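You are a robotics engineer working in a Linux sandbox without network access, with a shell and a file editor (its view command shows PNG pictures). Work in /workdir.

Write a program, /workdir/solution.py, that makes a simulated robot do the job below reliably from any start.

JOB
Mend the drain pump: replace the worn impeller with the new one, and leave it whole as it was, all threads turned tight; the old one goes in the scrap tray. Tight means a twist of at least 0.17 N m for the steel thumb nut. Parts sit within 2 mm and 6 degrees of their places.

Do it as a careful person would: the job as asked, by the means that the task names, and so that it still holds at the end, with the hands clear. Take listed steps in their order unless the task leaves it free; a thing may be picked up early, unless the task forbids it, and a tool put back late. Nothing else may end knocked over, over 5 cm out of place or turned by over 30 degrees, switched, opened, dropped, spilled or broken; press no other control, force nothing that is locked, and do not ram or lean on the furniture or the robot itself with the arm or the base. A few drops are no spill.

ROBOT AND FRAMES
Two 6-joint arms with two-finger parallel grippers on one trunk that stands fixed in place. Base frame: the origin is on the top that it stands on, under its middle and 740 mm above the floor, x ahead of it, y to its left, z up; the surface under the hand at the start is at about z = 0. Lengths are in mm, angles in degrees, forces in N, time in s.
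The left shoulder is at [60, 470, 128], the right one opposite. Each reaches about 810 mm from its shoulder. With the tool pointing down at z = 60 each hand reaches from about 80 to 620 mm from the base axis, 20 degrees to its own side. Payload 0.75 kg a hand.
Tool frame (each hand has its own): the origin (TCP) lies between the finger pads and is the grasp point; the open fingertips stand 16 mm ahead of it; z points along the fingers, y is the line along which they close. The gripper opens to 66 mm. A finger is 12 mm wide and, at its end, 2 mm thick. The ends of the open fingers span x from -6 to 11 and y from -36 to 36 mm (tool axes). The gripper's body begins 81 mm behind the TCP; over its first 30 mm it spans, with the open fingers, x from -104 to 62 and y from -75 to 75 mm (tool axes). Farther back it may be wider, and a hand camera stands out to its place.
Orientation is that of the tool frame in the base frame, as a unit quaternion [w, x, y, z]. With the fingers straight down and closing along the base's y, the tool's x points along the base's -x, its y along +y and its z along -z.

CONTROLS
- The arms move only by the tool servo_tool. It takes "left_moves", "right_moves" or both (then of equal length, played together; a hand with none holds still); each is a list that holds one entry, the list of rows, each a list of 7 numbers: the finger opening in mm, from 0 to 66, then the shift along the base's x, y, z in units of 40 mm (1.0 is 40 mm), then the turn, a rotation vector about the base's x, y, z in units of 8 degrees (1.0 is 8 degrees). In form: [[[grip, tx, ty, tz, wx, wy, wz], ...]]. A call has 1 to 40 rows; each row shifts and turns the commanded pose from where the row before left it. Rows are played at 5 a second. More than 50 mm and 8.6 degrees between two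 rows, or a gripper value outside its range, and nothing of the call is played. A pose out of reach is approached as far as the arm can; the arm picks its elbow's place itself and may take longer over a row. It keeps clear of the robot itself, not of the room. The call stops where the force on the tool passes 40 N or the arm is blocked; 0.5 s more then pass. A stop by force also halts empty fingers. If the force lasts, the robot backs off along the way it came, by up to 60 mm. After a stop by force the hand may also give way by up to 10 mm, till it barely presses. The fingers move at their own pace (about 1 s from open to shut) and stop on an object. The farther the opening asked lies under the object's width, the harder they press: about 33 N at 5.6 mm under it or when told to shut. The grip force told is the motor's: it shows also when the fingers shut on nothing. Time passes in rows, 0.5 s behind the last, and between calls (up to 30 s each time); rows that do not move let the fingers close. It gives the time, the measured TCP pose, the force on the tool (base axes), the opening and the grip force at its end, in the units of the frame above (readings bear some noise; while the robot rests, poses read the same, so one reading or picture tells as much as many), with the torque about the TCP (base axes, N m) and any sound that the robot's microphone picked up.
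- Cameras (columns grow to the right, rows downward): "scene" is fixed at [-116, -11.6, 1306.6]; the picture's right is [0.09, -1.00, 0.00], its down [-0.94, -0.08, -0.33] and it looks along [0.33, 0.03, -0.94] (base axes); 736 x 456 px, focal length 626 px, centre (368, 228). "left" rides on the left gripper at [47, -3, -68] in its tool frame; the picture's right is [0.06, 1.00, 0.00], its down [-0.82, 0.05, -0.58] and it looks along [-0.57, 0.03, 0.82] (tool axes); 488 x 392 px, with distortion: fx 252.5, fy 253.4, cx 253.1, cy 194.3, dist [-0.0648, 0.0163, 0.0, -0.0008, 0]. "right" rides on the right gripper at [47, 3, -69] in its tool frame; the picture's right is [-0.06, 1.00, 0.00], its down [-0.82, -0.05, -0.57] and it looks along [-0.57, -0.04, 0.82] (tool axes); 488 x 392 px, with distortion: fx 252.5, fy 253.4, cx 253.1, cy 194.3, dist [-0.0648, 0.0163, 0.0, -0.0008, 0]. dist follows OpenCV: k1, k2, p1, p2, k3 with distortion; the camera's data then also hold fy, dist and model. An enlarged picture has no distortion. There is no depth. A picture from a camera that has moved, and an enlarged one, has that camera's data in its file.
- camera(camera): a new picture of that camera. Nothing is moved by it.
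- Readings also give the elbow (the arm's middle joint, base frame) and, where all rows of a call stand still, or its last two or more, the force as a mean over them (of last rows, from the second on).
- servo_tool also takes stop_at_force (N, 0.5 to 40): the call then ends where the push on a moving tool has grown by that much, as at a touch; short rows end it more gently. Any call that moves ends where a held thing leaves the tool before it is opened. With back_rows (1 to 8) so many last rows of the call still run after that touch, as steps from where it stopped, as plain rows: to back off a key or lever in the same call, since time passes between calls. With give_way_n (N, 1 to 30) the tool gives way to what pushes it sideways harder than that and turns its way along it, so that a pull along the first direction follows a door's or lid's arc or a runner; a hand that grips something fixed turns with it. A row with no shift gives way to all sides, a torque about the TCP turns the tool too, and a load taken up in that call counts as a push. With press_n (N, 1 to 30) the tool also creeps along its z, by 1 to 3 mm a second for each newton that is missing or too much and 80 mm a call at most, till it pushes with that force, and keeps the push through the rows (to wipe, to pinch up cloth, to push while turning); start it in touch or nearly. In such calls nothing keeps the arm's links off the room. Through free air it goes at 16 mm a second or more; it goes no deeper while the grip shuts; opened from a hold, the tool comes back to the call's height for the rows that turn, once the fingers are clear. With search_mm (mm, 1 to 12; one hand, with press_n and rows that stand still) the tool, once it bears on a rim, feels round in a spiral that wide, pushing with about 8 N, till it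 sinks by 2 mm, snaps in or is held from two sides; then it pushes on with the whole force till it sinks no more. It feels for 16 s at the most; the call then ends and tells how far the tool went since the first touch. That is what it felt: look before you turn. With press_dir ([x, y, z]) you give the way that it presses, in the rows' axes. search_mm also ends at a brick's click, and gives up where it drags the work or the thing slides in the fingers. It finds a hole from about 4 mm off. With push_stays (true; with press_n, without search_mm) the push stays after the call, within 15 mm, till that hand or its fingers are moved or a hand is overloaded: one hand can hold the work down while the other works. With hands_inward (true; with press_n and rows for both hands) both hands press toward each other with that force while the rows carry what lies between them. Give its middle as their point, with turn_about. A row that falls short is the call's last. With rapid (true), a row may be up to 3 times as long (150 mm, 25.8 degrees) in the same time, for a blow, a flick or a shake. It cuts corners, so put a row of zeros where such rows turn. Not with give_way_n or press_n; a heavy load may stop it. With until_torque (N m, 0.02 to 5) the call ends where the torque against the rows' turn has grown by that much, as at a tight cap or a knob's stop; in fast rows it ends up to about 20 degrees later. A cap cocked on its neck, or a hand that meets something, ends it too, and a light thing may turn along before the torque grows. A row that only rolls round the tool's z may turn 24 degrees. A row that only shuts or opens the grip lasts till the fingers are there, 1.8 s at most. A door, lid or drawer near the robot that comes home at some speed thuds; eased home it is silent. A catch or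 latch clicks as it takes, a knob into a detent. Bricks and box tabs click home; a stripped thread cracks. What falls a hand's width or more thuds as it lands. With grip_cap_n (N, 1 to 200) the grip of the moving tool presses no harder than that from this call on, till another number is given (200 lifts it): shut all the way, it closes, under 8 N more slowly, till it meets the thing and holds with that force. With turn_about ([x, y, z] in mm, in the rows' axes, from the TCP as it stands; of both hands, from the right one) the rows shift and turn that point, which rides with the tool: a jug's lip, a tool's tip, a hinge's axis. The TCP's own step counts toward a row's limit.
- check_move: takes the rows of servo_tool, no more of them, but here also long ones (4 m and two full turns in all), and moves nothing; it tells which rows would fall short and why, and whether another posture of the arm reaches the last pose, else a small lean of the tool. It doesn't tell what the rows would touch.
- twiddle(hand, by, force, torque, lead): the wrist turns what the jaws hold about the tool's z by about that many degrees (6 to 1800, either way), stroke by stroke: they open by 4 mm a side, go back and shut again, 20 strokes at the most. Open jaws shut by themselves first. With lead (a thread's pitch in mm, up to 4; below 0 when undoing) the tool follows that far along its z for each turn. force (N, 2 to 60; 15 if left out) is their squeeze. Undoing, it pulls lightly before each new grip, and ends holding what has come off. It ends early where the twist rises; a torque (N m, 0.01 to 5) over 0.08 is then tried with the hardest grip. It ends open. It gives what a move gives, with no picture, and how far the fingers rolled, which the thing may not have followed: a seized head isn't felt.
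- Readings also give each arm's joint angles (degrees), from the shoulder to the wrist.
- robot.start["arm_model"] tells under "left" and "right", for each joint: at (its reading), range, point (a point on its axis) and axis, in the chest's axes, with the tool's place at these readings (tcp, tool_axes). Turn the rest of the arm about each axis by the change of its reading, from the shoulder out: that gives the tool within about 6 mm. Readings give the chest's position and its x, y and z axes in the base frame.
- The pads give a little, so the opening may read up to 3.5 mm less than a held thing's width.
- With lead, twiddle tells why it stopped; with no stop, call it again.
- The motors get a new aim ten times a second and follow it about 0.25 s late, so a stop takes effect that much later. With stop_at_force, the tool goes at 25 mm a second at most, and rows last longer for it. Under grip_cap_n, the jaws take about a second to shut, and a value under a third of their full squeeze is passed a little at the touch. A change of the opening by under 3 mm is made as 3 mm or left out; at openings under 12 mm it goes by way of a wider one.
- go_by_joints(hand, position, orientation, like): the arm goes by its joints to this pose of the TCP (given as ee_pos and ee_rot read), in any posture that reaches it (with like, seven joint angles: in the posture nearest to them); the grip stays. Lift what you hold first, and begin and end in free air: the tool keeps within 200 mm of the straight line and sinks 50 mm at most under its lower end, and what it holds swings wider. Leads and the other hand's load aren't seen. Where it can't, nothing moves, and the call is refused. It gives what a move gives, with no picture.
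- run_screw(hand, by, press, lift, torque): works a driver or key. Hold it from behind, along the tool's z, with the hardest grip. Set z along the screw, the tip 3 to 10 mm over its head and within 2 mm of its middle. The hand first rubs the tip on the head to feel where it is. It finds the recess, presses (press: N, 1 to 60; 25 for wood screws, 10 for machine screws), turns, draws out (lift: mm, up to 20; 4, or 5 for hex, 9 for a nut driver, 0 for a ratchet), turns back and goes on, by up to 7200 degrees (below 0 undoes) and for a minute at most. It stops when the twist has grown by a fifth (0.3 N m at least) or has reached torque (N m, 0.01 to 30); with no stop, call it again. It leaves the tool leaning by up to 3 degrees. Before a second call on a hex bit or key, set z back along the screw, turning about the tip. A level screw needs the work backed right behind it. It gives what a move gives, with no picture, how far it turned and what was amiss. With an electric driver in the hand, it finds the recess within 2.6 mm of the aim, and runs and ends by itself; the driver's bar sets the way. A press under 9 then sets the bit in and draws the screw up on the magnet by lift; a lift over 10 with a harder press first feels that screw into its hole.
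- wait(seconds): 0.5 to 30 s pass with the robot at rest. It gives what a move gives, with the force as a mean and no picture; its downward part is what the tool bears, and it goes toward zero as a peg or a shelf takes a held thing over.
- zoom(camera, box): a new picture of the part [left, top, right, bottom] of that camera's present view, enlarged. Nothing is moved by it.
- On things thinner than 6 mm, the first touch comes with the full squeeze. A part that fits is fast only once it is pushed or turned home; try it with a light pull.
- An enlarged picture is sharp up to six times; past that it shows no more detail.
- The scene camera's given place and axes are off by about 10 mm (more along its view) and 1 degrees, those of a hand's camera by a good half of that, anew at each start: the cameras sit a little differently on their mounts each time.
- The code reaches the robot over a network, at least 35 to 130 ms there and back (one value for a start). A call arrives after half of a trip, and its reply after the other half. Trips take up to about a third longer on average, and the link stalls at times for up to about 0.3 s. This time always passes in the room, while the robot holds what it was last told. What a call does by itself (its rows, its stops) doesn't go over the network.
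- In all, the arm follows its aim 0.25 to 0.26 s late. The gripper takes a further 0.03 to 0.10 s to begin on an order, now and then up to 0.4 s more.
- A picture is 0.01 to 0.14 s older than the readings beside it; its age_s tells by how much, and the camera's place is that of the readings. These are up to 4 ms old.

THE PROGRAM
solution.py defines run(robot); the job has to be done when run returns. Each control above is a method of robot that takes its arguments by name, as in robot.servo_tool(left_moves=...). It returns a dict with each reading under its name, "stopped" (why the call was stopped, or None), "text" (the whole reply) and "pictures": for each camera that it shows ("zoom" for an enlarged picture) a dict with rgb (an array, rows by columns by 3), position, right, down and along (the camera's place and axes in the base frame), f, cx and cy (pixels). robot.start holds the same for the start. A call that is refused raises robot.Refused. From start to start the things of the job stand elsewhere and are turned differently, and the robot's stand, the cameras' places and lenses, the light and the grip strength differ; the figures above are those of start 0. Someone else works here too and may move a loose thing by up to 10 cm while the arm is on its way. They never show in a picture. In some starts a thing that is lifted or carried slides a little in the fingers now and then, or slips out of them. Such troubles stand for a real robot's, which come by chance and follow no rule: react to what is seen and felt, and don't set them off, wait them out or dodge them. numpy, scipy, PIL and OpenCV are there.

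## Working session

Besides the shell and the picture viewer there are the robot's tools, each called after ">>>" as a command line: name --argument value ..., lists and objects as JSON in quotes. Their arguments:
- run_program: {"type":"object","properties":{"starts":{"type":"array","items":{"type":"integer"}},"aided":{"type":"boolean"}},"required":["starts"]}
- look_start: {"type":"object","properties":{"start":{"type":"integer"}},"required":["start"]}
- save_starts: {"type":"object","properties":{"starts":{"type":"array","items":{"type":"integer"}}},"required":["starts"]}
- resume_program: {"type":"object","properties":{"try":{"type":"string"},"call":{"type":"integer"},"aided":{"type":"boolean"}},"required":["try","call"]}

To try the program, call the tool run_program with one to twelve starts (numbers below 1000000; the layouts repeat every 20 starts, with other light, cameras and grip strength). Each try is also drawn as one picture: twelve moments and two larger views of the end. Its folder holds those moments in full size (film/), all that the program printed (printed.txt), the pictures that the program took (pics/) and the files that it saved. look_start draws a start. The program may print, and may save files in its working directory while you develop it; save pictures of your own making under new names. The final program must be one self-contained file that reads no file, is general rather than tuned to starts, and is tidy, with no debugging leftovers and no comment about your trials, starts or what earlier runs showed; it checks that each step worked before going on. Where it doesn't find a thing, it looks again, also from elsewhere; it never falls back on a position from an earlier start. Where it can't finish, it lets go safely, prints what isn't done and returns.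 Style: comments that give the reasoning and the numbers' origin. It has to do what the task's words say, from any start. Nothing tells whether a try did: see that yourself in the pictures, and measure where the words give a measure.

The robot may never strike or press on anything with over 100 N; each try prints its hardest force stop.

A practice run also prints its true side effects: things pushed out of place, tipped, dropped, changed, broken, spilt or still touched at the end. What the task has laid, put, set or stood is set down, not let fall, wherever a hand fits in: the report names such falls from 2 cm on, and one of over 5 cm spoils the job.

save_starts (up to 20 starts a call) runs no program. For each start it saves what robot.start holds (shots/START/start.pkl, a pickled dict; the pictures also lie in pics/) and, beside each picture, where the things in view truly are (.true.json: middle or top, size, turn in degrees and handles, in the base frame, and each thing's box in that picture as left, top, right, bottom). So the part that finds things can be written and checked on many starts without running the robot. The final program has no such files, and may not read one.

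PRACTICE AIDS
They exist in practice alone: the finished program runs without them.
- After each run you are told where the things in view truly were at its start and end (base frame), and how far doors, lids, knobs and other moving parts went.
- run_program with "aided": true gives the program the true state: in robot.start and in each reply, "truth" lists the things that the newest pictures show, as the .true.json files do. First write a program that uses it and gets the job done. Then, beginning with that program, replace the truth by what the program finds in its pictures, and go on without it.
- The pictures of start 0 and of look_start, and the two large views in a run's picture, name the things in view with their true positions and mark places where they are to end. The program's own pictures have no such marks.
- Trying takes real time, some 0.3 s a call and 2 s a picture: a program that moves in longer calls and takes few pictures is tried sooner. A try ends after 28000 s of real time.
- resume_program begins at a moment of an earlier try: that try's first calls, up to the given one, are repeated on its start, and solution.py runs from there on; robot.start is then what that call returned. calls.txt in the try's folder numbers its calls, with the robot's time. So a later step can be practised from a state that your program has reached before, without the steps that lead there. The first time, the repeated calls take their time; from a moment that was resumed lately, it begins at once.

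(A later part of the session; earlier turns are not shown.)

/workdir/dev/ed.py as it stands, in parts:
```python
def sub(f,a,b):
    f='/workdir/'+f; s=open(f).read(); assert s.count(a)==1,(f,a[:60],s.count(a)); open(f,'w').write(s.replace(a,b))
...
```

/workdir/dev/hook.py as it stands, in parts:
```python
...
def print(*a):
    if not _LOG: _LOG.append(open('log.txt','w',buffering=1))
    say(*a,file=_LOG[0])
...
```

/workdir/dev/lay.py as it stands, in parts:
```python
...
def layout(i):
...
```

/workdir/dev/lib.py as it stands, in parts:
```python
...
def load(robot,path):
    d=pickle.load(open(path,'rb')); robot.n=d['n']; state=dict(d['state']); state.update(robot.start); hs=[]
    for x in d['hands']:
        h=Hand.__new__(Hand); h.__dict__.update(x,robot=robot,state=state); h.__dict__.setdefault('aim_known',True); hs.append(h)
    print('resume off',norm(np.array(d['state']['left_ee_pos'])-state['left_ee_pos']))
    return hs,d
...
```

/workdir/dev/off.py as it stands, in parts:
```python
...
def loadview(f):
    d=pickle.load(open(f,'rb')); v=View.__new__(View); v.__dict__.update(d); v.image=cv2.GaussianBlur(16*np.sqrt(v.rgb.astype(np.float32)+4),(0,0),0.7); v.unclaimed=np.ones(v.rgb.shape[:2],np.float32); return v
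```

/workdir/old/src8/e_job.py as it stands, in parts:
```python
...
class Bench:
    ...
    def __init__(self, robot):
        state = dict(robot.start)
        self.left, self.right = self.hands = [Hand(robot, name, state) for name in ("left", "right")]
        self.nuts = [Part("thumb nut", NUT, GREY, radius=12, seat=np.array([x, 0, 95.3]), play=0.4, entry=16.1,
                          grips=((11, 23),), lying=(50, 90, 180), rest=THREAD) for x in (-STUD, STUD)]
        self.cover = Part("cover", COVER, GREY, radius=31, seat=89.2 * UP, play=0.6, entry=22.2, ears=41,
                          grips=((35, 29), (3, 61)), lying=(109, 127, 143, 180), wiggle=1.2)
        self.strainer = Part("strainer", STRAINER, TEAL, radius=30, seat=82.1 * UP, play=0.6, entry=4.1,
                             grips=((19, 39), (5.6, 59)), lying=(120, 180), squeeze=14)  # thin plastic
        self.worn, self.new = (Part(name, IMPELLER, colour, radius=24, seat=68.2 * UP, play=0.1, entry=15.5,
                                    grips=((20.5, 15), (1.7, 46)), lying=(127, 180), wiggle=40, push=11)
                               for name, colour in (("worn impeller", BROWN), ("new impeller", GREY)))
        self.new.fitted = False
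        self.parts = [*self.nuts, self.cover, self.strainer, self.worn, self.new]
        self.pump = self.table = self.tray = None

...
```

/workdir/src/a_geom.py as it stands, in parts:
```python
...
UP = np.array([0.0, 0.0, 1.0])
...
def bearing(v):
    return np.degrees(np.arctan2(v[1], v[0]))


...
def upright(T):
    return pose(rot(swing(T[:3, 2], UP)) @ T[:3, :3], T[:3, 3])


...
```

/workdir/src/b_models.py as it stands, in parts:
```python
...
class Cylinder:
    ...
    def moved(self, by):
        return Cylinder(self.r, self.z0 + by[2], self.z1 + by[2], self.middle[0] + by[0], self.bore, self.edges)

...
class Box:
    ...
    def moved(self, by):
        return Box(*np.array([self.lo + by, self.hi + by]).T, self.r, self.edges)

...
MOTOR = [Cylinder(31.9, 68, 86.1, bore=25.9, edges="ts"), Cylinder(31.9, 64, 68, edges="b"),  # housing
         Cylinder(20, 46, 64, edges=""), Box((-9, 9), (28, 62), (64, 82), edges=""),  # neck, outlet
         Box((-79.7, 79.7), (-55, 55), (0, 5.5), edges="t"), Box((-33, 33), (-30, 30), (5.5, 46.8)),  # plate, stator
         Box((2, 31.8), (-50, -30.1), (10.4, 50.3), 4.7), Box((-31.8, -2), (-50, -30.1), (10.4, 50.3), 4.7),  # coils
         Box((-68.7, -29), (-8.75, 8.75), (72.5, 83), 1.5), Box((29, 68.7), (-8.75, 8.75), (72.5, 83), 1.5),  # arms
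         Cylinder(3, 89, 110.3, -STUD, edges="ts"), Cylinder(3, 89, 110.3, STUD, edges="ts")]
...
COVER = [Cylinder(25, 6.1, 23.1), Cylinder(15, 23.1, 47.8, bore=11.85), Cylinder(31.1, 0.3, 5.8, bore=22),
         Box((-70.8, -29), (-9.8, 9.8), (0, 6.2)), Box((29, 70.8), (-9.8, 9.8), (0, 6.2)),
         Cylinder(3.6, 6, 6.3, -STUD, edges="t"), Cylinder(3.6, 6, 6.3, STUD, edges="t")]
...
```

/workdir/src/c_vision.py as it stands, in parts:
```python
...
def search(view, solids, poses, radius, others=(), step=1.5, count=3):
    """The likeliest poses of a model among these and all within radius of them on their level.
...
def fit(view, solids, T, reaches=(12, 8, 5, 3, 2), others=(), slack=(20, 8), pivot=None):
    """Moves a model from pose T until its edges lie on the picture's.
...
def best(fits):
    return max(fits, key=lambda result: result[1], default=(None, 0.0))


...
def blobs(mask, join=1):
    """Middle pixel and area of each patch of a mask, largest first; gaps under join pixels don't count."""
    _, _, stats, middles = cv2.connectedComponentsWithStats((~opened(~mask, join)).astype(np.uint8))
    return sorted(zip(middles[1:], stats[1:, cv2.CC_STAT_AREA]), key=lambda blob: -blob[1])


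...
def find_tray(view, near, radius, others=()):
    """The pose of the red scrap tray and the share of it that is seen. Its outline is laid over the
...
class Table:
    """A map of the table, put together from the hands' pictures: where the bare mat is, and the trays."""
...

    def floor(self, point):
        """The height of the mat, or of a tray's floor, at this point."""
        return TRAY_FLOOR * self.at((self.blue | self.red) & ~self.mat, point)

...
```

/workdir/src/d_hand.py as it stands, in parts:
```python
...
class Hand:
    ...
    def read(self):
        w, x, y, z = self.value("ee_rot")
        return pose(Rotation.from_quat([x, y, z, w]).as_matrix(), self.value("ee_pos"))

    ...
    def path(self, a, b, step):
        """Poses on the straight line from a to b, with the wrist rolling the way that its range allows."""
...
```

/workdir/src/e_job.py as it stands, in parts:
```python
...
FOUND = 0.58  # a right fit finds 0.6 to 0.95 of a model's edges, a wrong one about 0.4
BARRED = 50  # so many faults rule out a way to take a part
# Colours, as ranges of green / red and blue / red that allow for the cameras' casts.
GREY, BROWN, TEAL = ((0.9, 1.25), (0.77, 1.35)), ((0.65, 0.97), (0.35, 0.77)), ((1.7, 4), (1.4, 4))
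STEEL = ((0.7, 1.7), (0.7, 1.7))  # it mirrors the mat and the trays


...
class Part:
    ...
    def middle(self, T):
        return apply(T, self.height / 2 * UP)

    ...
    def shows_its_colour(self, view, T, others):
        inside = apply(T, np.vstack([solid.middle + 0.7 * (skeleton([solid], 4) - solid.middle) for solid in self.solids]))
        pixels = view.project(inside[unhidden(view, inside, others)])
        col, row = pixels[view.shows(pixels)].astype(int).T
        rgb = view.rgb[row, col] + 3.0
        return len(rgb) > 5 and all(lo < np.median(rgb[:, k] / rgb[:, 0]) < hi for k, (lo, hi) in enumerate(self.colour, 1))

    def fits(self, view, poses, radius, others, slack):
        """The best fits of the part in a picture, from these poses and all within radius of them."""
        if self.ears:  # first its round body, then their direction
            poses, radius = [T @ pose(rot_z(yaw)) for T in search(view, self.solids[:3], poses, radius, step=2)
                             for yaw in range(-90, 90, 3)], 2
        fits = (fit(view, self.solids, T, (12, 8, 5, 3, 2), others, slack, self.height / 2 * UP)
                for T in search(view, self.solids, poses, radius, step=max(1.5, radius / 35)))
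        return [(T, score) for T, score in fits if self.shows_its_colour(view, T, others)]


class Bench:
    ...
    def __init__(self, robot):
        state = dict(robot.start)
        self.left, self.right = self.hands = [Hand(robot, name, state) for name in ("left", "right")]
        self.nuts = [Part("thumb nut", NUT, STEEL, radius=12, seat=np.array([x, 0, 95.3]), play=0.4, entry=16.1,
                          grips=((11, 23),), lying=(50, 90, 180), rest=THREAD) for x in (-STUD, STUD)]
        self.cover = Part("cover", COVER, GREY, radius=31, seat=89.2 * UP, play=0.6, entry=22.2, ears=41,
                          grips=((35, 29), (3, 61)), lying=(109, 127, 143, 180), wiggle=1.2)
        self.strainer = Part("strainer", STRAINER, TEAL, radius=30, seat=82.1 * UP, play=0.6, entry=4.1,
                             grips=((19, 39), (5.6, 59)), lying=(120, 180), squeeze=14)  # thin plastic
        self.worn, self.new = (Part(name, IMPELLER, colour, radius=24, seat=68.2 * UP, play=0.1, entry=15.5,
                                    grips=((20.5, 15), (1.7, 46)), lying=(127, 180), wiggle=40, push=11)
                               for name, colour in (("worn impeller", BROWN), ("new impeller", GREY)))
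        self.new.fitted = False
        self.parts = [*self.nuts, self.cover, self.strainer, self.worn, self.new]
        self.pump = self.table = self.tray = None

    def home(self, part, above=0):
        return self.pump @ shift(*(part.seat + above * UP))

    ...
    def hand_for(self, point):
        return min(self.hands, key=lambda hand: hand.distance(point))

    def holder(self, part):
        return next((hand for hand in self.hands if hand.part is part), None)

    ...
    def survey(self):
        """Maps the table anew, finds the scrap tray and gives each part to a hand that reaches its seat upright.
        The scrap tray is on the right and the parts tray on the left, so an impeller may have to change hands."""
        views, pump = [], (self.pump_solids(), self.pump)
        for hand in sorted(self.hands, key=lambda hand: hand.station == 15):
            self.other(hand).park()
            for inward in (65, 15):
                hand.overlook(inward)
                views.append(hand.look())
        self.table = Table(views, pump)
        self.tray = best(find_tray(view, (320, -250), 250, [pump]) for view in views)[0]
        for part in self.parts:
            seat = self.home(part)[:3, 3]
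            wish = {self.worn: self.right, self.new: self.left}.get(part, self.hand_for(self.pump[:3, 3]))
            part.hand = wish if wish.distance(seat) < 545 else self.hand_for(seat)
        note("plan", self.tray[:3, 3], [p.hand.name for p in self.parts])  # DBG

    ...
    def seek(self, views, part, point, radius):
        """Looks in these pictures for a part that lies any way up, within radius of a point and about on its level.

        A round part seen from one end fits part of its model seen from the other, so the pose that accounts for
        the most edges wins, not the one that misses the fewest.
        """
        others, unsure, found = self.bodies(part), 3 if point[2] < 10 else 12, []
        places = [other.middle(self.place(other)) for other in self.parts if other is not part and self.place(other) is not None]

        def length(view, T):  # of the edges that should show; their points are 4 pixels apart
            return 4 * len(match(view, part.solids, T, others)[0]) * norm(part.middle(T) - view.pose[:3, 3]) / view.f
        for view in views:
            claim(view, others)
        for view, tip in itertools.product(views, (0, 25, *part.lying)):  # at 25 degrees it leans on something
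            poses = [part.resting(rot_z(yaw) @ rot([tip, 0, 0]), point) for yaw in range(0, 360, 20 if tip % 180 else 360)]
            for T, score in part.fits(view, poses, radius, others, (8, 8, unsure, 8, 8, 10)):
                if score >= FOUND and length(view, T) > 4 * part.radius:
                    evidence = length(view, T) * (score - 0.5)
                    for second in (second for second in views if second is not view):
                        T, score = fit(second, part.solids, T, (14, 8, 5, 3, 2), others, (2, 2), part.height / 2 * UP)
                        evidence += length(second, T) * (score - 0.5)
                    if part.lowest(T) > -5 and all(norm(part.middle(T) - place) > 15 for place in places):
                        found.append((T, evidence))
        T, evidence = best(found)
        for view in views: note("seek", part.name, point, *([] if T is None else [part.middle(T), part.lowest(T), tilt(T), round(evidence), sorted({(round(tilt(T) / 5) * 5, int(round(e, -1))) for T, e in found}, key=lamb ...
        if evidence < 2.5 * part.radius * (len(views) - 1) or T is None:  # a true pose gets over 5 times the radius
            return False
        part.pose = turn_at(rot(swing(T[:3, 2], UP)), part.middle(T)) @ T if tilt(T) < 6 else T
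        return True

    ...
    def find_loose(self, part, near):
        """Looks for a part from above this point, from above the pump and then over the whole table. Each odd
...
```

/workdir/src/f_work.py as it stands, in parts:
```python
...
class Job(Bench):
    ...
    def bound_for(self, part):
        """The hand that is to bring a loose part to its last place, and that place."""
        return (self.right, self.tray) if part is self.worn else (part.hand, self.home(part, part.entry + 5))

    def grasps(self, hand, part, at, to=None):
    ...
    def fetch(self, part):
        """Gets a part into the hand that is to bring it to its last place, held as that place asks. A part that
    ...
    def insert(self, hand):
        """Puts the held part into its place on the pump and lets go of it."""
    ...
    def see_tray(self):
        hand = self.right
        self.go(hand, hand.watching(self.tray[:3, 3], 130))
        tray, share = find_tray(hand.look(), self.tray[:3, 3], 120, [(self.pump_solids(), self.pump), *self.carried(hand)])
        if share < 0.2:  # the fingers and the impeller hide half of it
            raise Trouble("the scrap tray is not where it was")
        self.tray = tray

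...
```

```bash
cd /workdir; cat -n src/f_work.py | sed -n 241,470p; cat dev/hook.py dev/log.py dev/full.py
```

```text
   241	            stalls = stalls + 1 if before - above < 0.7 else 0
   242	            note("ease", above, offset[:2], hand.force, down, lead, stalls)  # DBG
   243	        hand.nudge(max(0, lead - 3) * UP)
   244	        return above <= rest + 2
   245	
   246	    def insert(self, hand):
   247	        """Puts the held part into its place on the pump and lets go of it."""
   248	        part, height = hand.part, hand.part.entry + 18
   249	        ready = self.goal(hand, height) if part.ears else self.standing(hand, self.home(part, height)[:3, 3]) @ inv(hand.held)
   250	        self.go(hand, hand.within_reach(ready, -2))
   251	        for _ in range(4):
   252	            self.see_pump(hand)
   253	            self.see_held(hand)
   254	            self.line_up(hand)
   255	            if self.ease_in(hand):
   256	                part.fitted, part.offset = True, part.rest * UP
   257	                return self.let_go(hand)
   258	            self.pull(hand, part.entry + 15)
   259	        raise Trouble(f"the {part.name} does not go into its place")
   260	
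   261	    def pull(self, hand, height):
   262	        """Draws the held part up to this height over its seat. The impeller sits so tight on its shaft that a
   263	        straight pull would lift the pump, so it is twisted off. The pump starts to tip at 8 N: a part that
   264	        holds against 7 N is left where it is."""
   265	        part, start = hand.part, hand.aim[2, 3]
   266	        if part.solids is IMPELLER:
   267	            ends = hand.roll_range(hand.pose)
   268	            for sweep in range(16):
   269	                if self.off_axis(hand)[0] > part.entry + 1:
   270	                    break
   271	                hand.spin_to(0.85 * ends[sweep % 2], rise=4 * (hand.force[2] > -7))
   272	                note("pull", self.off_axis(hand)[0], hand.force)  # DBG
   273	            hand.spin_to(0)
   274	        for rise in (12, None):
   275	            hand.rise(rise or max(0, height - self.off_axis(hand)[0]) + 8)
   276	            note("lift", self.off_axis(hand)[0], hand.force)  # DBG
   277	            if hand.force[2] < -7:
   278	                hand.nudge((start - hand.aim[2, 3]) * UP, rows=8)
   279	                part.fitted = True
   280	                self.let_go(hand)
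   281	                raise Trouble(f"the {part.name} does not come off")
   282	
   283	    # -------- the nuts
   284	
   285	    def take_hold(self, hand, nut, roll, squeeze, point=PINCH):
   286	        """Rolls the open fingers to this angle, brings this point of them to the nut and shuts them. A hand that is
   287	        corrected at each stroke chases the pump over the mat, so a light grip is centred only roughly, unless the
   288	        nut is near the pads' far edge, over which it would be squeezed out."""
   289	        hand.spin_to(roll)
   290	        offset = apply(self.place(nut), nut.pinch * UP) - apply(hand.pose, point)
   291	        roughly = squeeze <= 10 and offset @ hand.pose[:3, 0] > -1.8
   292	        hand.trim(shift(*offset) @ hand.pose, within=(3.5, 3, 9) if roughly else (2, 2.5, 9))
   293	        if abs(hand.set_grip(0, grip_cap_n=squeeze) - nut.width) > 2.5:
   294	            raise Trouble("the fingers miss a thumb nut")
   295	
   296	    def turn(self, hand, nut, angle, press=0, point=PINCH):
   297	        """Turns the gripped nut clockwise by this angle and follows it along its thread. False if the
   298	        fingers have come closer, for then they are sliding off its rim."""
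   299	        hand.spin(angle, -PITCH * angle / 360 - press, point)
   300	        note("turn", angle, hand.gap, hand.twist, hand.force)  # DBG
   301	        return hand.gap > nut.width - 1.6
   302	
   303	    def gauge(self, hand, nut):
   304	        """Lets go of the nut, straightens the wrist and measures how high the nut stands, to about 0.6 mm."""
   305	        hand.spin_to(0, grip=nut.width + 12)
   306	        if not self.see_fitted(hand, nut):
   307	            raise Trouble("a thumb nut is not on its stud")
   308	        return nut.rise
   309	
   310	    def unscrew(self, hand, nut):
   311	        """Turns a nut back until it is seen a turn from the end of its thread, and then nearly two turns more.
   312	        The first stroke has to break it loose; after that a light grip keeps the arm from dragging the pump."""
   313	        self.reach_for(hand, nut)
   314	        low, high = hand.roll_range(hand.pose)
   315	        squeeze, beyond = 33, 0
   316	        for _ in range(int(4 * 360 * THREAD / PITCH / (high - low))):
   317	            self.take_hold(hand, nut, low, squeeze)
   318	            self.turn(hand, nut, low - high)
   319	            beyond += (high - low) * (nut.rise > THREAD - 1.1)
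   320	            squeeze = 10 if self.gauge(hand, nut) > 0.35 else 33
   321	            if beyond > 600:
   322	                return hand.rise(25)
   323	        raise Trouble("a thumb nut does not come loose")
   324	
   325	    def run_down(self, hand, nut):
   326	        """Turns a nut on with a light grip until it is about half a turn above its seat."""
   327	        low, high = hand.roll_range(hand.pose)
   328	        left = np.inf
   329	        for _ in range(int(4 * 360 * THREAD / PITCH / (high - low))):
   330	            if self.gauge(hand, nut) < 0.9 or left < high - low:
   331	                return
   332	            left = 360 * (nut.rise - 0.6) / PITCH
   333	            self.take_hold(hand, nut, high, 10)
   334	            self.turn(hand, nut, min(high - low, left), press=3 * (nut.rise > THREAD - 0.8))
   335	        raise Trouble("a thumb nut does not take its thread")
   336	
   337	    def tighten(self, hand, nut):
   338	        """Feels for the nut's seat in short steps, then tightens it.
   339	
   340	        Past the seat the twist grows by 0.022 N m a degree, and pads that slip round a tight nut walk off it.
   341	        So it is turned about their middle, and held with 22 N, which slips at 0.26 N m and so bounds the
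   342	        twist of the step that meets the seat.
   343	        """
   344	        low, high = hand.roll_range(hand.pose)
   345	        for _ in range(6):
   346	            hand.spin_to(0.6 * high)
   347	            hand.spin(10)
   348	            friction = hand.twist  # the last joint's own
   349	            self.take_hold(hand, nut, 0.6 * high - 10, 22, PAD)
   350	            holds = True
   351	            while holds and hand.twist - friction < 0.12 and hand.roll(hand.aim) > low + 45:
   352	                holds = self.turn(hand, nut, 16, point=PAD)
   353	            if holds and hand.twist - friction >= 0.12:
   354	                hand.set_grip(0, grip_cap_n=33)
   355	                for _ in range(9):
   356	                    if not self.turn(hand, nut, 3, point=PAD):
   357	                        break
   358	                    if hand.twist - friction > TIGHT:
   359	                        note("tight", hand.twist - friction, friction)  # DBG
   360	                        return
   361	            self.gauge(hand, nut)
   362	        raise Trouble("a thumb nut does not get tight")
   363	
   364	    # -------- the steps of the job; each can be taken up again after a mishap
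   365	
   366	    def find_spare(self, part):
   367	        if part.pose is None:
   368	            self.find_loose(part, self.table.POINTS[self.table.blue].mean(0))
   369	
   370	    def set_aside(self, part):
   371	        if part.fitted:
   372	            if part in self.nuts:
   373	                self.unscrew(part.hand, part)
   374	            self.take(part.hand, part)
   375	            self.put_down(part.hand, self.free_spot(part.hand))
   376	
   377	    def see_tray(self):
   378	        hand = self.right
   379	        self.go(hand, hand.watching(self.tray[:3, 3], 130))
   380	        tray, share = find_tray(hand.look(), self.tray[:3, 3], 120, [(self.pump_solids(), self.pump), *self.carried(hand)])
   381	        if share < 0.2:  # the fingers and the impeller hide half of it
   382	            raise Trouble("the scrap tray is not where it was")
   383	        self.tray = tray
   384	
   385	    def scrap(self, part):
   386	        """Sees to it that the part stands in the scrap tray."""
   387	        hand = self.right
   388	        if not part.fitted:
   389	            self.see_tray()
   390	            if within_tray(self.tray, part.middle(part.pose)):
   391	                return self.see(hand, part, 30)
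   392	        self.fetch(part)
   393	        self.see_tray()
   394	        spots, obstacles = [self.standing(hand, apply(self.tray, TRAY_FLOOR * UP), turn) for turn in TURNS], self.obstacles(part)
   395	        self.put_down(hand, min(spots, key=lambda spot: self.faults(hand, spot @ inv(hand.held), hand.width, obstacles)))
   396	
   397	    def put_on(self, part):
   398	        if not part.seated:
   399	            self.fetch(part)
   400	            self.insert(part.hand)
   401	            if not (self.see_fitted(part.hand, part) and part.seated):
   402	                raise Trouble(f"the {part.name} does not sit right")
   403	
   404	    def screw_on(self, nut):
   405	        hand = nut.hand
   406	        self.put_on(nut)
   407	        self.reach_for(hand, nut)
   408	        self.run_down(hand, nut)
   409	        self.tighten(hand, nut)
   410	        if self.gauge(hand, nut) > 2:
   411	            self.unscrew(hand, nut)
   412	            raise Trouble("a thumb nut jams above its seat")
   413	        hand.rise(25)
   414	
   415	    def back_off(self):
   416	        """Stands down what is still held, opens the fingers and parks both hands."""
   417	        for hand in self.hands:
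   418	            part = hand.part
   419	            if part and hand.gap > hand.width - 5:
   420	                self.put_down(hand, self.free_spot(hand))
   421	            elif part:
   422	                part.pose, hand.part = self.place(part), None
   423	            if hand.station is None:
   424	                hand.set_grip(max(hand.gap, 45))
   425	                hand.back_out(20)
   426	            hand.park()
   427	
   428	    def recover(self, part):
   429	        """Looks anew at the pump, the table and the part."""
   430	        self.back_off()
   431	        self.find_pump_again(part)
   432	        self.survey()
   433	        if not self.on_pump(part):
   434	            self.find_loose(part, self.home(part)[:3, 3] if part.pose is None else part.pose[:3, 3])
   435	
   436	    def do(self, step, part):
   437	        for attempt in range(7):
   438	            try:
   439	                if attempt:
   440	                    self.recover(part)
   441	                return step(part)
   442	            except Trouble:
   443	                trace()  # DBG
   444	                if attempt == 6:
   445	                    raise
   446	
   447	    def mend(self):
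   448	        self.calibrate_hands()
   449	        self.survey()
   450	        steps = [(self.find_spare, self.new),
   451	                 *((self.set_aside, part) for part in (*self.nuts, self.cover, self.strainer)),
   452	                 (self.scrap, self.worn),
   453	                 *((self.put_on, part) for part in (self.new, self.strainer, self.cover)),
   454	                 *((self.screw_on, nut) for nut in self.nuts),
   455	                 (self.scrap, self.worn)]
   456	        for k, (step, part) in enumerate(steps):
   457	            stage(self, k, step.__name__, part)  # DBG
   458	            self.do(step, part)
   459	        self.back_off()
   460	
   461	


# ======== dev hooks
import os, pickle, time, copyreg
np.set_printoptions(precision=2, suppress=True, linewidth=200)
import builtins
say=builtins.print
_LOG=[]
def print(*a):
    if not _LOG: _LOG.append(open('log.txt','w',buffering=1))
    say(*a,file=_LOG[0])
class Rec:
    me=None
    def __init__(s, robot): s.r=robot; s.start=robot.start; s.Refused=robot.Refused; s.n=0; s.clock=0; s.truth=robot.start.get('truth'); Rec.me=s
    def watch(s):
        old=s.__dict__.setdefault('old',{})
        for t in s.truth:
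            if 'centre' in t and t['name'].endswith(('tray','leaflet','motor')):
                x=np.r_[t['centre'],t.get('yaw',0),t.get('tilt',0)]; o=old.setdefault(t['name'],x)
                if norm(o[:3]-x[:3])>4 or abs(o[4]-x[4])>2 or abs(wrap(o[3]-x[3]))>4: print(s.n,'TRUTH',t['name'],o,'->',x); old[t['name']]=x
    def loose(s):
        print(s.n,'TRUE',' | '.join('%s %s %d %d'%(t['name'].replace('steel thumb ','').replace(' impeller','').replace('pump ','').replace('lint ',''),' '.join('%d'%c for c in t['centre']),t.get('yaw',0),t.get('tilt',-1)) for t in s.truth or [] if 'centre' in t and not t['name'].endswith(('tray','leaflet','motor'))))
    def __getattr__(s, k):
        def f(**kw):
            r=getattr(s.r,k)(**kw); s.n+=1; s.clock=r.get('clock',s.clock)
            if r.get('truth'): s.truth=r['truth']; s.watch()
            e=[l for l in extra(r) if 'as much as was asked' not in l and not l.startswith('stops so far')] if not r.get('pictures') else []
            if e: print('   [%d %s]'%(s.n,k),' | '.join(e)[:260])
            return r
        return f
VIEWS=[]
def keep(view,tag,**kw):
    d={k:v for k,v in view.__dict__.items() if k not in('image','unclaimed')}; d.update(kw,tag=tag); VIEWS.append(d)
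def overlay(view,items,name=None,sc=2):
    im=cv2.resize(view.rgb,None,fx=sc,fy=sc,interpolation=cv2.INTER_CUBIC)
    for k,(solids,T) in enumerate(items):
        _,px,_=match(view,solids,T,[o for j,o in enumerate(items) if j!=k],spacing=3)
        for u in np.round((px+.5)*sc-.5).astype(int): im[u[1],u[0]]=[(255,0,255),(255,255,0),(255,0,0),(0,255,255)][k%4]
    if name: cv2.imwrite(name+'.jpg',im[...,::-1],[cv2.IMWRITE_JPEG_QUALITY,93])
    return im
def note(tag,*a,view=None,items=()):
    n=Rec.me.n if Rec.me else 0
    if tag in('plan','seek','spot') and Rec.me: Rec.me.loose()
    print(n,'%.0f'%Rec.me.clock if Rec.me else '',tag,*[round(float(x),2) if isinstance(x,(float,np.floating)) else x for x in a])
    if view is not None and Rec.me:
        os.makedirs('v',exist_ok=True)
        while os.path.exists('v/%04d_%s.pkl'%(n,tag)): tag+='x'
        overlay(view,items,'v/%04d_%s'%(n,tag),1)
        d={k:v for k,v in view.__dict__.items() if k not in('image','unclaimed')}; d.update(tag=tag,poses=[T for _,T in items]); pickle.dump(d,open('v/%04d_%s.pkl'%(n,tag),'wb'))
def true_thing(robot,name): return [t for t in robot.truth or [] if t['name']==name and 'centre' in t]
def tt(robot,name): return [(t['centre'],t['yaw'],t['tilt']) for t in true_thing(robot,name)]
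def show(h,t=''):
    T=h.pose; print('  ',t,'n',h.robot.n,'p',T[:3,3],'lean',swing(-UP,T[:3,2])[:2],'F',h.value('ft_force'),'T',h.value('ft_torque'),'gap',h.gap,h.value('gripper_force'),'roll %.1f'%h.roll(h.read))
def extra(r): return [l for l in r['text'].split('\n') if not l.startswith(('left_','right_','chest','clock','head pan','left j','right j'))]
SOLIDS=('IMPELLER','STRAINER','COVER','NUT')
def mkview(d):
    v=View.__new__(View); v.__dict__.update(d); v.image=cv2.GaussianBlur(16*np.sqrt(v.rgb.astype(np.float32)+4),(0,0),0.7); v.unclaimed=np.ones(v.rgb.shape[:2],np.float32); return v
def save_job(job,name):
    ix=lambda p: None if p is None else job.parts.index(p)
    d=dict(n=Rec.me.n,state={k:v for k,v in job.left.state.items() if k!='pictures'},
        hands=[dict({k:v for k,v in h.__dict__.items() if k not in('robot','state')},part=ix(h.part)) for h in job.hands],
        parts=[{k:v for k,v in p.__dict__.items() if k in('fitted','pose','offset','spot','misses')}|{'hand':p.hand and p.hand.name} for p in job.parts],
        job={k:v for k,v in job.__dict__.items() if k not in('robot','left','right','hands','parts','nuts','cover','strainer','worn','new','table')},table=job.table and job.table.__dict__)
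    pickle.dump(d,open('ck_%s.pkl'%name,'wb')); print('CKPT',name,Rec.me.n)
def load_job(robot,path,start=8):
    d=pickle.load(open(path,'rb')); now=robot.start; robot.start=pickle.load(open('/workdir/shots/%d/start.pkl'%(start%20),'rb'))
    job=Job(robot); robot.start=now; robot.n=d['n']; st=job.left.state; st.update(d['state']); st.update(now)
    for h,x in zip(job.hands,d['hands']):
        h.__dict__.update(x); h.part=None if x.get('part') is None else job.parts[x['part']]
    for p,x in zip(job.parts,d.get('parts',[])): p.__dict__.update(x); p.hand=x.get('hand') and getattr(job,x['hand'])
    if d.get('table'): job.table=Table.__new__(Table); job.table.__dict__.update(d['table'])
    job.__dict__.update(d.get('job',{})); print('resume off',norm(np.array(d['state']['left_ee_pos'])-st['left_ee_pos']))
    return job,d
def map_picture(job,name='map'):
    t=job.table; im=np.zeros((*t.mat.shape,3),np.uint8); im[:]=70; im[t.blue]=(255,90,0); im[t.red]=(0,0,255); im[t.mat]=(60,140,60); im[t.from_leaflet<4]//=2
    im=cv2.resize(im,None,fx=2,fy=2,interpolation=cv2.INTER_NEAREST); P=lambda p:(int((p[1]+640)/2),int(p[0]/2))
    for p in job.parts:
        for q in [] if p.pose is None else p.footing(p.pose): cv2.circle(im,P(q),int(p.radius/2),(255,255,255) if p.hand is job.left else (255,0,255),1)
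    cv2.polylines(im,[np.array([P(p) for p in apply(job.pump,[(-80,-55,0),(80,-55,0),(80,55,0),(-80,55,0)])])],True,(255,255,255),1)
    if job.tray is not None: cv2.polylines(im,[np.array([P(p) for p in apply(job.tray,[(-75,-60,0),(75,-60,0),(75,60,0),(-75,60,0)])])],True,(255,255,255),1)
    cv2.imwrite(name+'.png',im[::-1,::-1])
def guarded(f):
    def run(robot):
        import traceback
        try: f(robot)
        except Exception: t=traceback.format_exc(); print(t); say('\n'.join(l[:160] for l in t.split('\n') if l.startswith('  File') or l[:1].isalpha() or l[:1]=='<')[-500:])
    return run
def trace():
    import traceback; t=traceback.extract_tb(sys.exc_info()[2]); m='MISHAP %d %s %s'%(Rec.me.n,sys.exc_info()[1],'>'.join(f.name for f in t)); print(m); say(m[:110]); Rec.me.loose()
import sys
def stage(job,k,name,part):
    save_job(job,str(k)); print('=== STAGE',k,name,part.name,Rec.me.n,'%.0f'%Rec.me.clock); Rec.stage=(k,name,part.name)
    if k==0: map_picture(job)
def rel(job,h,tag):
    T=inv(job.home(h.part))@h.pose@h.held
    print('  ',h.robot.n,tag,T[:3,3],'tilt',swing(UP,T[:3,2])[:2],'yaw %.1f'%bearing(T[:3,0]),'F',h.value('ft_force'),'t',h.state['clock']); return T[2,3]
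@guarded
def run(robot):
    robot=Rec(robot); job=Job(robot); t0=time.time()
    try: job.mend(); say('DONE')
    except Trouble as e: say('TROUBLE',e,getattr(Rec,'stage',''),robot.n); print('TROUBLE',e); save_job(job,'end')
    print('real',time.time()-t0)
```

```bash
cd /workdir; cat dev/drop.py dev/d1.py dev/ed.py; cat dev/lay.py; python3 - <<'E'
import sys; sys.path.insert(0,'dev')
from lay import layout
for i in range(20):
    L=layout(i); print(i,{k[:10]:[int(c) for c in v['centre'][:2]] for k,v in L.items() if 'centre' in v and ('tray' in k or 'motor' in k)})
E
```

```text
def toss(job, part, rng, kind):
    hand = job.holder(part)
    for _ in range(400):
        if kind == 1:
            point = job.home(part)[:3, 3] * [1, 1, 0] + heading(rng.uniform(0, 360)) * rng.uniform(5, 30) + ((140 if job.cover.fitted else 115) + 15) * UP
            T, angle = job.standing(hand, point) @ inv(hand.held), rng.uniform(0, 15)
        else:
            if _ == 0: spot = next(job.spots(hand, hand, int(norm(swing(-UP, hand.held[:3, 2]))), 50), None); spot = job.free_spot(hand) if spot is None else spot
            T, angle = tool(spot[:3, 3] + rng.uniform(70, 110) * UP, hand.azimuth(spot[:3, 3]) + rng.choice(TURNS)), rng.uniform(55, 85)
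        T = turn_at(rot(T[:3, 1] * rng.choice([-1, 1]) * angle), apply(T, PINCH)) @ T
        if not job.faults(hand, T, hand.width, job.obstacles(part)) and abs(hand.posture(T)[3] @ hand.posture(T)[2]) > 0.5 and (kind != 2 or tilt(T @ hand.held) > 100 - _ / 10): break
    job.go(hand, T)
    part.pose, hand.part = job.place(part), None
    hand.set_grip(66); hand.set_grip(60)
    print('TOSSED', part.name, kind, tilt(part.pose), part.pose[:3, 3], Rec.me.n)
def exercise(job, part, rng, kinds):
    for kind in kinds:
        state = {'tossed': False}
        def step(part):
            if part.fitted and part in job.nuts and part.rise < 5: job.unscrew(part.hand, part)
            if kind == 2 and not state['tossed']:
                if part.fitted: job.take(part.hand, part); job.put_down(part.hand, job.free_spot(part.hand))
                job.grasps = lambda *a: (w for w in Job.grasps(job, *a) if abs(w[0]) > 30)
                try: job.take(job.hand_for(part.pose[:3, 3]), part)
                finally: del job.grasps
            else: job.fetch(part)
            if not state['tossed']:
                state['tossed'] = True; toss(job, part, rng, kind); raise Trouble('tossed')
            Rec.me.loose(); print('GOT', part.name, Rec.me.n); hand = job.holder(part)
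            job.put_down(hand, job.free_spot(hand))
        job.do(step, part)
@guarded
def run(robot):
    seed = int(abs(robot.start['left_ee_pos'][0]) * 1000); rng = np.random.default_rng(seed)
    robot = Rec(robot); job = Job(robot); t0 = time.time()
    try:
        job.calibrate_hands(); job.survey(); map_picture(job); job.do(job.find_spare, job.new)
        PLAN(job, rng)
        say('DONE')
    except Trouble as e: say('TROUBLE', e, robot.n); print('TROUBLE', e); save_job(job, 'end')
    print('real', time.time() - t0)
def PLAN(job, rng):
    exercise(job, job.new, rng, [2])
    exercise(job, job.nuts[0], rng, [2])
    job.do(job.set_aside, job.nuts[1])
    exercise(job, job.cover, rng, [2])
    exercise(job, job.strainer, rng, [2])
def sub(f,a,b):
    f='/workdir/'+f; s=open(f).read(); assert s.count(a)==1,(f,a[:60],s.count(a)); open(f,'w').write(s.replace(a,b))
def between(f,a,b,new):
    f='/workdir/'+f; s=open(f).read(); assert s.count(a)==1,(f,a[:60],s.count(a)); i=s.index(a); j=s.index(b,i+1); open(f,'w').write(s[:i]+new+s[j:])
import json,numpy as np,glob,cv2
def layout(i):
    T={}
    for f in glob.glob('/workdir/shots/%d/pics/*.true.json'%i):
        d=json.load(open(f))
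        for t in (d if isinstance(d,list) else d['things']):
            if 'centre' in t:
                T.setdefault(t['name'],[])
                if t['centre'] not in [u['centre'] for u in T[t['name']]]: T[t['name']].append(t)
    return T
if __name__=='__main__':
    ims=[]
    for i in range(20):
        T=layout(i); im=np.full((330,460,3),255,np.uint8); s=0.38
        P=lambda p:(int(230-p[1]*s),int(290-p[0]*s))
        for n,c in (('pump leaflet',(120,120,120)),('pump parts tray',(255,0,0)),('scrap tray',(0,0,255)),('pump motor',(0,0,0))):
            for t in T.get(n,[]):
                a=np.radians(t['yaw']); R=np.array([[np.cos(a),-np.sin(a)],[np.sin(a),np.cos(a)]])
                pts=[P(np.array(t['centre'][:2])+R@(np.array(t['size'][:2])/2*k)) for k in ((1,1),(1,-1),(-1,-1),(-1,1))]
                cv2.polylines(im,[np.array(pts)],True,c,1)
        for n,r in (('steel thumb nut',12),('new impeller',23)):
            for t in T.get(n,[]): cv2.circle(im,P(t['centre']),int(r*s),(0,140,0),1)
        for y in (470,-470): cv2.circle(im,P((60,y)),int(572*s),(200,200,0),1); cv2.circle(im,P((60,y)),int(100*s),(0,0,0),1)
        cv2.circle(im,P((0,0)),int(40*s),(0,0,0),-1); cv2.putText(im,str(i),(5,20),0,.7,(0,0,0),2); ims.append(im)
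        L=T['pump leaflet'][0]; a=np.radians(L['yaw']); ny=np.array([-np.sin(a),np.cos(a)]); nx=np.array([np.cos(a),np.sin(a)])
        c=np.array(T['pump cover'][0]['centre'][:2]); a=np.radians(T['pump cover'][0]['yaw']); nuts=[c+k*60*np.array([np.cos(a),np.sin(a)]) for k in(-1,1)]
        print(i,'leaflet foot dist',[int(-(n-L['centre'][:2])@ny-96) for n in nuts+[c]],'side',[int((n-L['centre'][:2])@nx) for n in nuts],'pole',[int(np.hypot(*n)) for n in nuts],'L',[int(np.hypot(*(n-(60,470)))) for n in nuts+[c]],'R',[int(np.hypot(*(n-(60,-470)))) for n in nuts+[c]],[k for k in T if k not in('pump leaflet','pump parts tray','scrap tray','pump motor','steel thumb nut','new impeller','pump cover','lint strainer')])
    cv2.imwrite('/workdir/m1.png',np.vstack([np.hstack(ims[k:k+4]) for k in range(0,20,4)]))
0 {}
1 {}
2 {}
3 {}
4 {}
5 {}
6 {}
7 {}
8 {}
9 {}
10 {}
11 {}
12 {}
13 {}
14 {}
15 {}
16 {}
17 {}
18 {}
19 {}
```

```bash
cd /workdir; python3 - <<'E'
import sys; sys.path.insert(0,'dev')
from lay import layout
for i in range(20):
    L=layout(i); print(i,{k[:10]:[int(c) for c in v[0]['centre'][:2]] for k,v in L.items() if ('tray' in k or 'motor' in k)})
E
cat dev/off.py | head -30; ls runs | tail -15; ls runs/038_start30/v | grep tray | head
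```

```text
0 {'pump motor': [369, -5], 'scrap tray': [316, -222], 'pump parts': [313, 404]}
1 {'pump motor': [185, -85], 'scrap tray': [298, -265], 'pump parts': [300, 325]}
2 {'pump motor': [370, 9], 'scrap tray': [418, -198], 'pump parts': [339, 358]}
3 {'pump motor': [328, 104], 'scrap tray': [406, -217], 'pump parts': [324, 401]}
4 {'pump motor': [338, -33], 'scrap tray': [373, -282], 'pump parts': [315, 283]}
5 {'pump motor': [298, -28], 'scrap tray': [338, -268], 'pump parts': [316, 357]}
6 {'pump motor': [322, 83], 'scrap tray': [321, -227], 'pump parts': [354, 338]}
7 {'pump motor': [379, -63], 'scrap tray': [417, -267], 'pump parts': [346, 337]}
8 {'pump motor': [249, 21], 'scrap tray': [308, -229], 'pump parts': [320, 349]}
9 {'pump motor': [312, 50], 'scrap tray': [262, -210], 'pump parts': [297, 342]}
10 {'pump motor': [284, -49], 'scrap tray': [357, -347], 'pump parts': [346, 301]}
11 {'pump motor': [337, 80], 'scrap tray': [344, -179], 'pump parts': [319, 397]}
12 {'pump motor': [244, 44], 'scrap tray': [330, -272], 'pump parts': [336, 360]}
13 {'pump motor': [224, -141], 'pump parts': [297, 277], 'scrap tray': [272, -342]}
14 {'pump motor': [235, 12], 'scrap tray': [417, -258], 'pump parts': [348, 368]}
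15 {'pump motor': [402, -40], 'scrap tray': [367, -261], 'pump parts': [307, 359]}
16 {'pump motor': [338, 15], 'scrap tray': [364, -203], 'pump parts': [339, 394]}
17 {'pump motor': [375, 42], 'scrap tray': [331, -180], 'pump parts': [306, 360]}
18 {'pump motor': [291, 72], 'scrap tray': [407, -210], 'pump parts': [352, 348]}
19 {'pump motor': [280, 58], 'scrap tray': [306, -288], 'pump parts': [310, 370]}
import sys,glob
exec(''.join(open(f).read() for f in sorted(glob.glob('/workdir/src/[a-f]_*.py'))+['/workdir/dev/hook.py']))
print=say
def loadview(f):
    d=pickle.load(open(f,'rb')); v=View.__new__(View); v.__dict__.update(d); v.image=cv2.GaussianBlur(16*np.sqrt(v.rgb.astype(np.float32)+4),(0,0),0.7); v.unclaimed=np.ones(v.rgb.shape[:2],np.float32); return v
037_start28
037_start29
037_start30
038_start27
038_start30
038_start31
038_start32
038_start33
038_start34
038_start35
038_start36
038_start37
038_start38
038_start39
038_start40
0042_tray.jpg
0042_tray.pkl
0042_trayx.jpg
0042_trayx.pkl
0042_trayxx.jpg
0042_trayxx.pkl
0042_trayxxx.jpg
0042_trayxxx.pkl
0260_tray.jpg
0260_tray.pkl
```

```bash
cd /workdir
python3 - <<'E'
import sys; sys.path.insert(0,'dev')
from ed import *
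sub('src/e_job.py','''# Colours, as ranges of green / red and blue / red that allow for the cameras' casts.
GREY, BROWN, TEAL = ((0.9, 1.25), (0.77, 1.35)), ((0.65, 0.97), (0.35, 0.77)), ((1.7, 4), (1.4, 4))
STEEL = ((0.7, 1.7), (0.7, 1.7))  # it mirrors the mat and the trays
''','''# Colours, as ranges of green / red and blue / red that allow for the cameras' casts, for glare and for the
# light that the mat and the trays throw on a part.
GREY, BROWN, TEAL = ((0.8, 1.7), (0.78, 1.8)), ((0.5, 1.0), (0.3, 0.8)), ((1.3, 4), (1.2, 4))
''')
sub('src/e_job.py','NUT, STEEL,','NUT, GREY,')
sub('src/e_job.py','''        fits = (fit(view, self.solids, T, (12, 8, 5, 3, 2), others, slack, self.height / 2 * UP)
                for T in search(view, self.solids, poses, radius, step=max(1.5, radius / 35)))
        return [(T, score) for T, score in fits if self.shows_its_colour(view, T, others)]
''','''        return [fit(view, self.solids, T, (12, 8, 5, 3, 2), others, slack, self.height / 2 * UP)
                for T in search(view, self.solids, poses, radius, step=max(1.5, radius / 35))]
''')
sub('src/e_job.py','''                if score >= FOUND and length(view, T) > 4 * part.radius:
''','''                if score >= FOUND and length(view, T) > 4 * part.radius and part.shows_its_colour(view, T, others):
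''')
sub('src/c_vision.py','''    def floor(self, point):
''','''    def middle(self, layer):
        """The middle of a layer's largest patch, or of the table if it has none."""
        patches = blobs(layer, 5)
        col, row = patches[0][0] if patches else np.array(layer.shape[::-1]) / 2
        return self.POINTS[int(row), int(col)]

    def floor(self, point):
''')
sub('src/e_job.py','''        """Maps the table anew, finds the scrap tray and gives each part to a hand that reaches its seat upright.
        The scrap tray is on the right and the parts tray on the left, so an impeller may have to change hands."""
''','''        """Maps the table anew, finds the scrap tray and gives each part to a hand that reaches its seat upright.
        An impeller goes to the hand on its tray's side if that can be; else it has to change hands."""
''')
sub('src/e_job.py','''        self.tray = best(find_tray(view, (320, -250), 250, [pump]) for view in views)[0]
        for part in self.parts:
            seat = self.home(part)[:3, 3]
            wish = {self.worn: self.right, self.new: self.left}.get(part, self.hand_for(self.pump[:3, 3]))
''','''        self.tray = best(find_tray(view, self.table.middle(self.table.red), 120, [pump]) for view in views)[0]
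        trays = {self.worn: self.tray[:3, 3], self.new: self.table.middle(self.table.blue)}
        for part in self.parts:
            seat, wish = self.home(part)[:3, 3], self.hand_for(trays.get(part, self.pump[:3, 3]))
''')
sub('src/f_work.py','''        return (self.right, self.tray) if part is self.worn else (part.hand, self.home(part, part.entry + 5))
''','''        if part is self.worn:
            return self.hand_for(self.tray[:3, 3]), self.tray
        return part.hand, self.home(part, part.entry + 5)
''')
sub('src/f_work.py','self.find_loose(part, self.table.POINTS[self.table.blue].mean(0))','self.find_loose(part, self.table.middle(self.table.blue))')
sub('src/f_work.py','''    def see_tray(self):
        hand = self.right
''','''    def see_tray(self, hand):
''')
sub('src/f_work.py','''        hand = self.right
        if not part.fitted:
            self.see_tray()
''','''        hand = self.bound_for(part)[0]
        if not part.fitted:
            self.see_tray(hand)
''')
sub('src/f_work.py','''        self.fetch(part)
        self.see_tray()
''','''        self.fetch(part)
        hand = self.holder(part)
        self.see_tray(hand)
''')
E
cat > dev/t11.py <<'E'
exec(open('/workdir/dev/off.py').read())
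from lay import layout
def note(*a,**k): pass
import time
for d in sorted(glob.glob('/workdir/runs/03[78]_start*')):
    n=int(d.split('start')[1]); L=layout(n%20)
    fs=sorted(glob.glob(d+'/v/*_tray*.pkl')); k=os.path.basename(fs[0])[:4]; fs=[f for f in fs if os.path.basename(f)[:4]==k]
    views=[loadview(f) for f in fs]; ck=pickle.load(open(d+'/ck_0.pkl','rb')); P=ck['job']['pump']
    pump=(MOTOR+[s.moved(89.2*UP) for s in COVER],P); t=Table(views,pump)
    T,s=best(find_tray(v,t.middle(t.red),120,[pump]) for v in views)
    print(n,len(views),'near',t.middle(t.red)[:2],'tray',T[:2,3],'%.2f'%s,'was',ck['job']['tray'][:2,3],'yaw',round(bearing(T[:3,0])),round(bearing(ck['job']['tray'][:3,0])),'blue',t.middle(t.blue)[:2],t.POINTS[t.blue].mean(0)[:2],L['pump parts tray'][0]['centre'][:2])
E
cd dev; python3 t11.py
```

```text
21 4 near [ 312. -284.] tray [ 300. -258.] 0.97 was [ 298. -262.] yaw 90 90 blue [308. 332.] [308.52 332.07] [300.0, 325.0]
22 4 near [ 436. -208.] tray [ 422.4 -192.8] 0.99 was [ 422. -192.] yaw 90 90 blue [352. 368.] [352.34 367.46] [339.0, 358.0]
23 4 near [ 420. -232.] tray [ 404. -220.] 0.99 was [ 404. -218.] yaw 72 72 blue [328. 416.] [327.99 415.26] [324.0, 401.0]
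24 4 near [ 388. -304.] tray [ 368. -284.] 0.97 was [ 370. -284.] yaw 108 108 blue [324. 288.] [324.74 291.14] [315.0, 283.0]
25 4 near [ 348. -288.] tray [ 336. -270.] 0.92 was [ 338. -270.] yaw 84 84 blue [320. 368.] [321.14 367.38] [316.0, 357.0]
26 4 near [ 328. -244.] tray [ 316. -226.] 0.94 was [ 315.33 -224.  ] yaw 114 114 blue [356. 344.] [357.77 344.95] [354.0, 338.0]
27 4 near [ 424. -292.] tray [ 408. -272.] 0.98 was [ 410. -272.] yaw 78 78 blue [352. 340.] [352.81 342.59] [346.0, 337.0]
28 4 near [ 324. -252.] tray [ 310. -230.] 0.97 was [ 312. -234.] yaw 114 114 blue [336. 348.] [336.88 348.31] [320.0, 349.0]
29 4 near [ 280. -220.] tray [ 264. -212.] 0.79 was [ 264. -212.] yaw 84 84 blue [296. 348.] [296.44 350.94] [297.0, 342.0]
30 4 near [ 364. -376.] tray [ 352. -342.] 0.98 was [ 351.14 -341.14] yaw 90 90 blue [352. 304.] [353.91 306.49] [346.0, 301.0]
27 4 near [ 424. -292.] tray [ 408. -272.] 0.98 was [ 410. -272.] yaw 78 78 blue [352. 340.] [352.7  342.73] [346.0, 337.0]
30 4 near [ 364. -376.] tray [ 352. -340.] 0.98 was [ 350. -334.] yaw 96 96 blue [352. 304.] [354.13 306.6 ] [346.0, 301.0]
31 4 near [ 348. -188.] tray [ 334. -176.] 0.98 was [ 334. -178.] yaw 114 114 blue [336. 408.] [336.36 411.11] [319.0, 397.0]
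32 4 near [ 340. -288.] tray [ 330. -266.] 0.98 was [ 330. -266.] yaw 90 90 blue [344. 372.] [345.86 371.54] [336.0, 360.0]
33 4 near [ 284. -384.] tray [ 264. -340.] 0.61 was [ 262. -340.] yaw 90 90 blue [300. 288.] [299.94 288.81] [297.0, 277.0]
34 4 near [ 440. -276.] tray [ 420. -260.] 0.98 was [ 422. -260.] yaw 108 108 blue [356. 376.] [356.15 378.09] [348.0, 368.0]
35 4 near [ 380. -272.] tray [ 368. -256.] 0.98 was [ 366. -256.] yaw 120 120 blue [308. 372.] [311.33 373.71] [307.0, 359.0]
36 4 near [ 376. -212.] tray [ 364. -200.] 0.96 was [ 364. -194.] yaw 102 102 blue [352. 404.] [353.78 404.05] [339.0, 394.0]
37 4 near [ 340. -196.] tray [ 332. -184.] 0.98 was [ 330. -178.] yaw 78 78 blue [328. 372.] [331.74 371.46] [306.0, 360.0]
38 4 near [ 424. -220.] tray [ 410. -208.] 0.98 was [ 410. -208.] yaw 90 90 blue [360. 352.] [357.67 348.58] [352.0, 348.0]
39 4 near [ 324. -308.] tray [ 312. -280.] 0.98 was [ 312. -278.] yaw 72 72 blue [316. 384.] [319.35 383.36] [310.0, 370.0]
40 4 near [ 332. -236.] tray [ 320. -222.] 0.98 was [ 320.4 -220.8] yaw 90 90 blue [324. 416.] [326.35 415.63] [313.0, 404.0]
```

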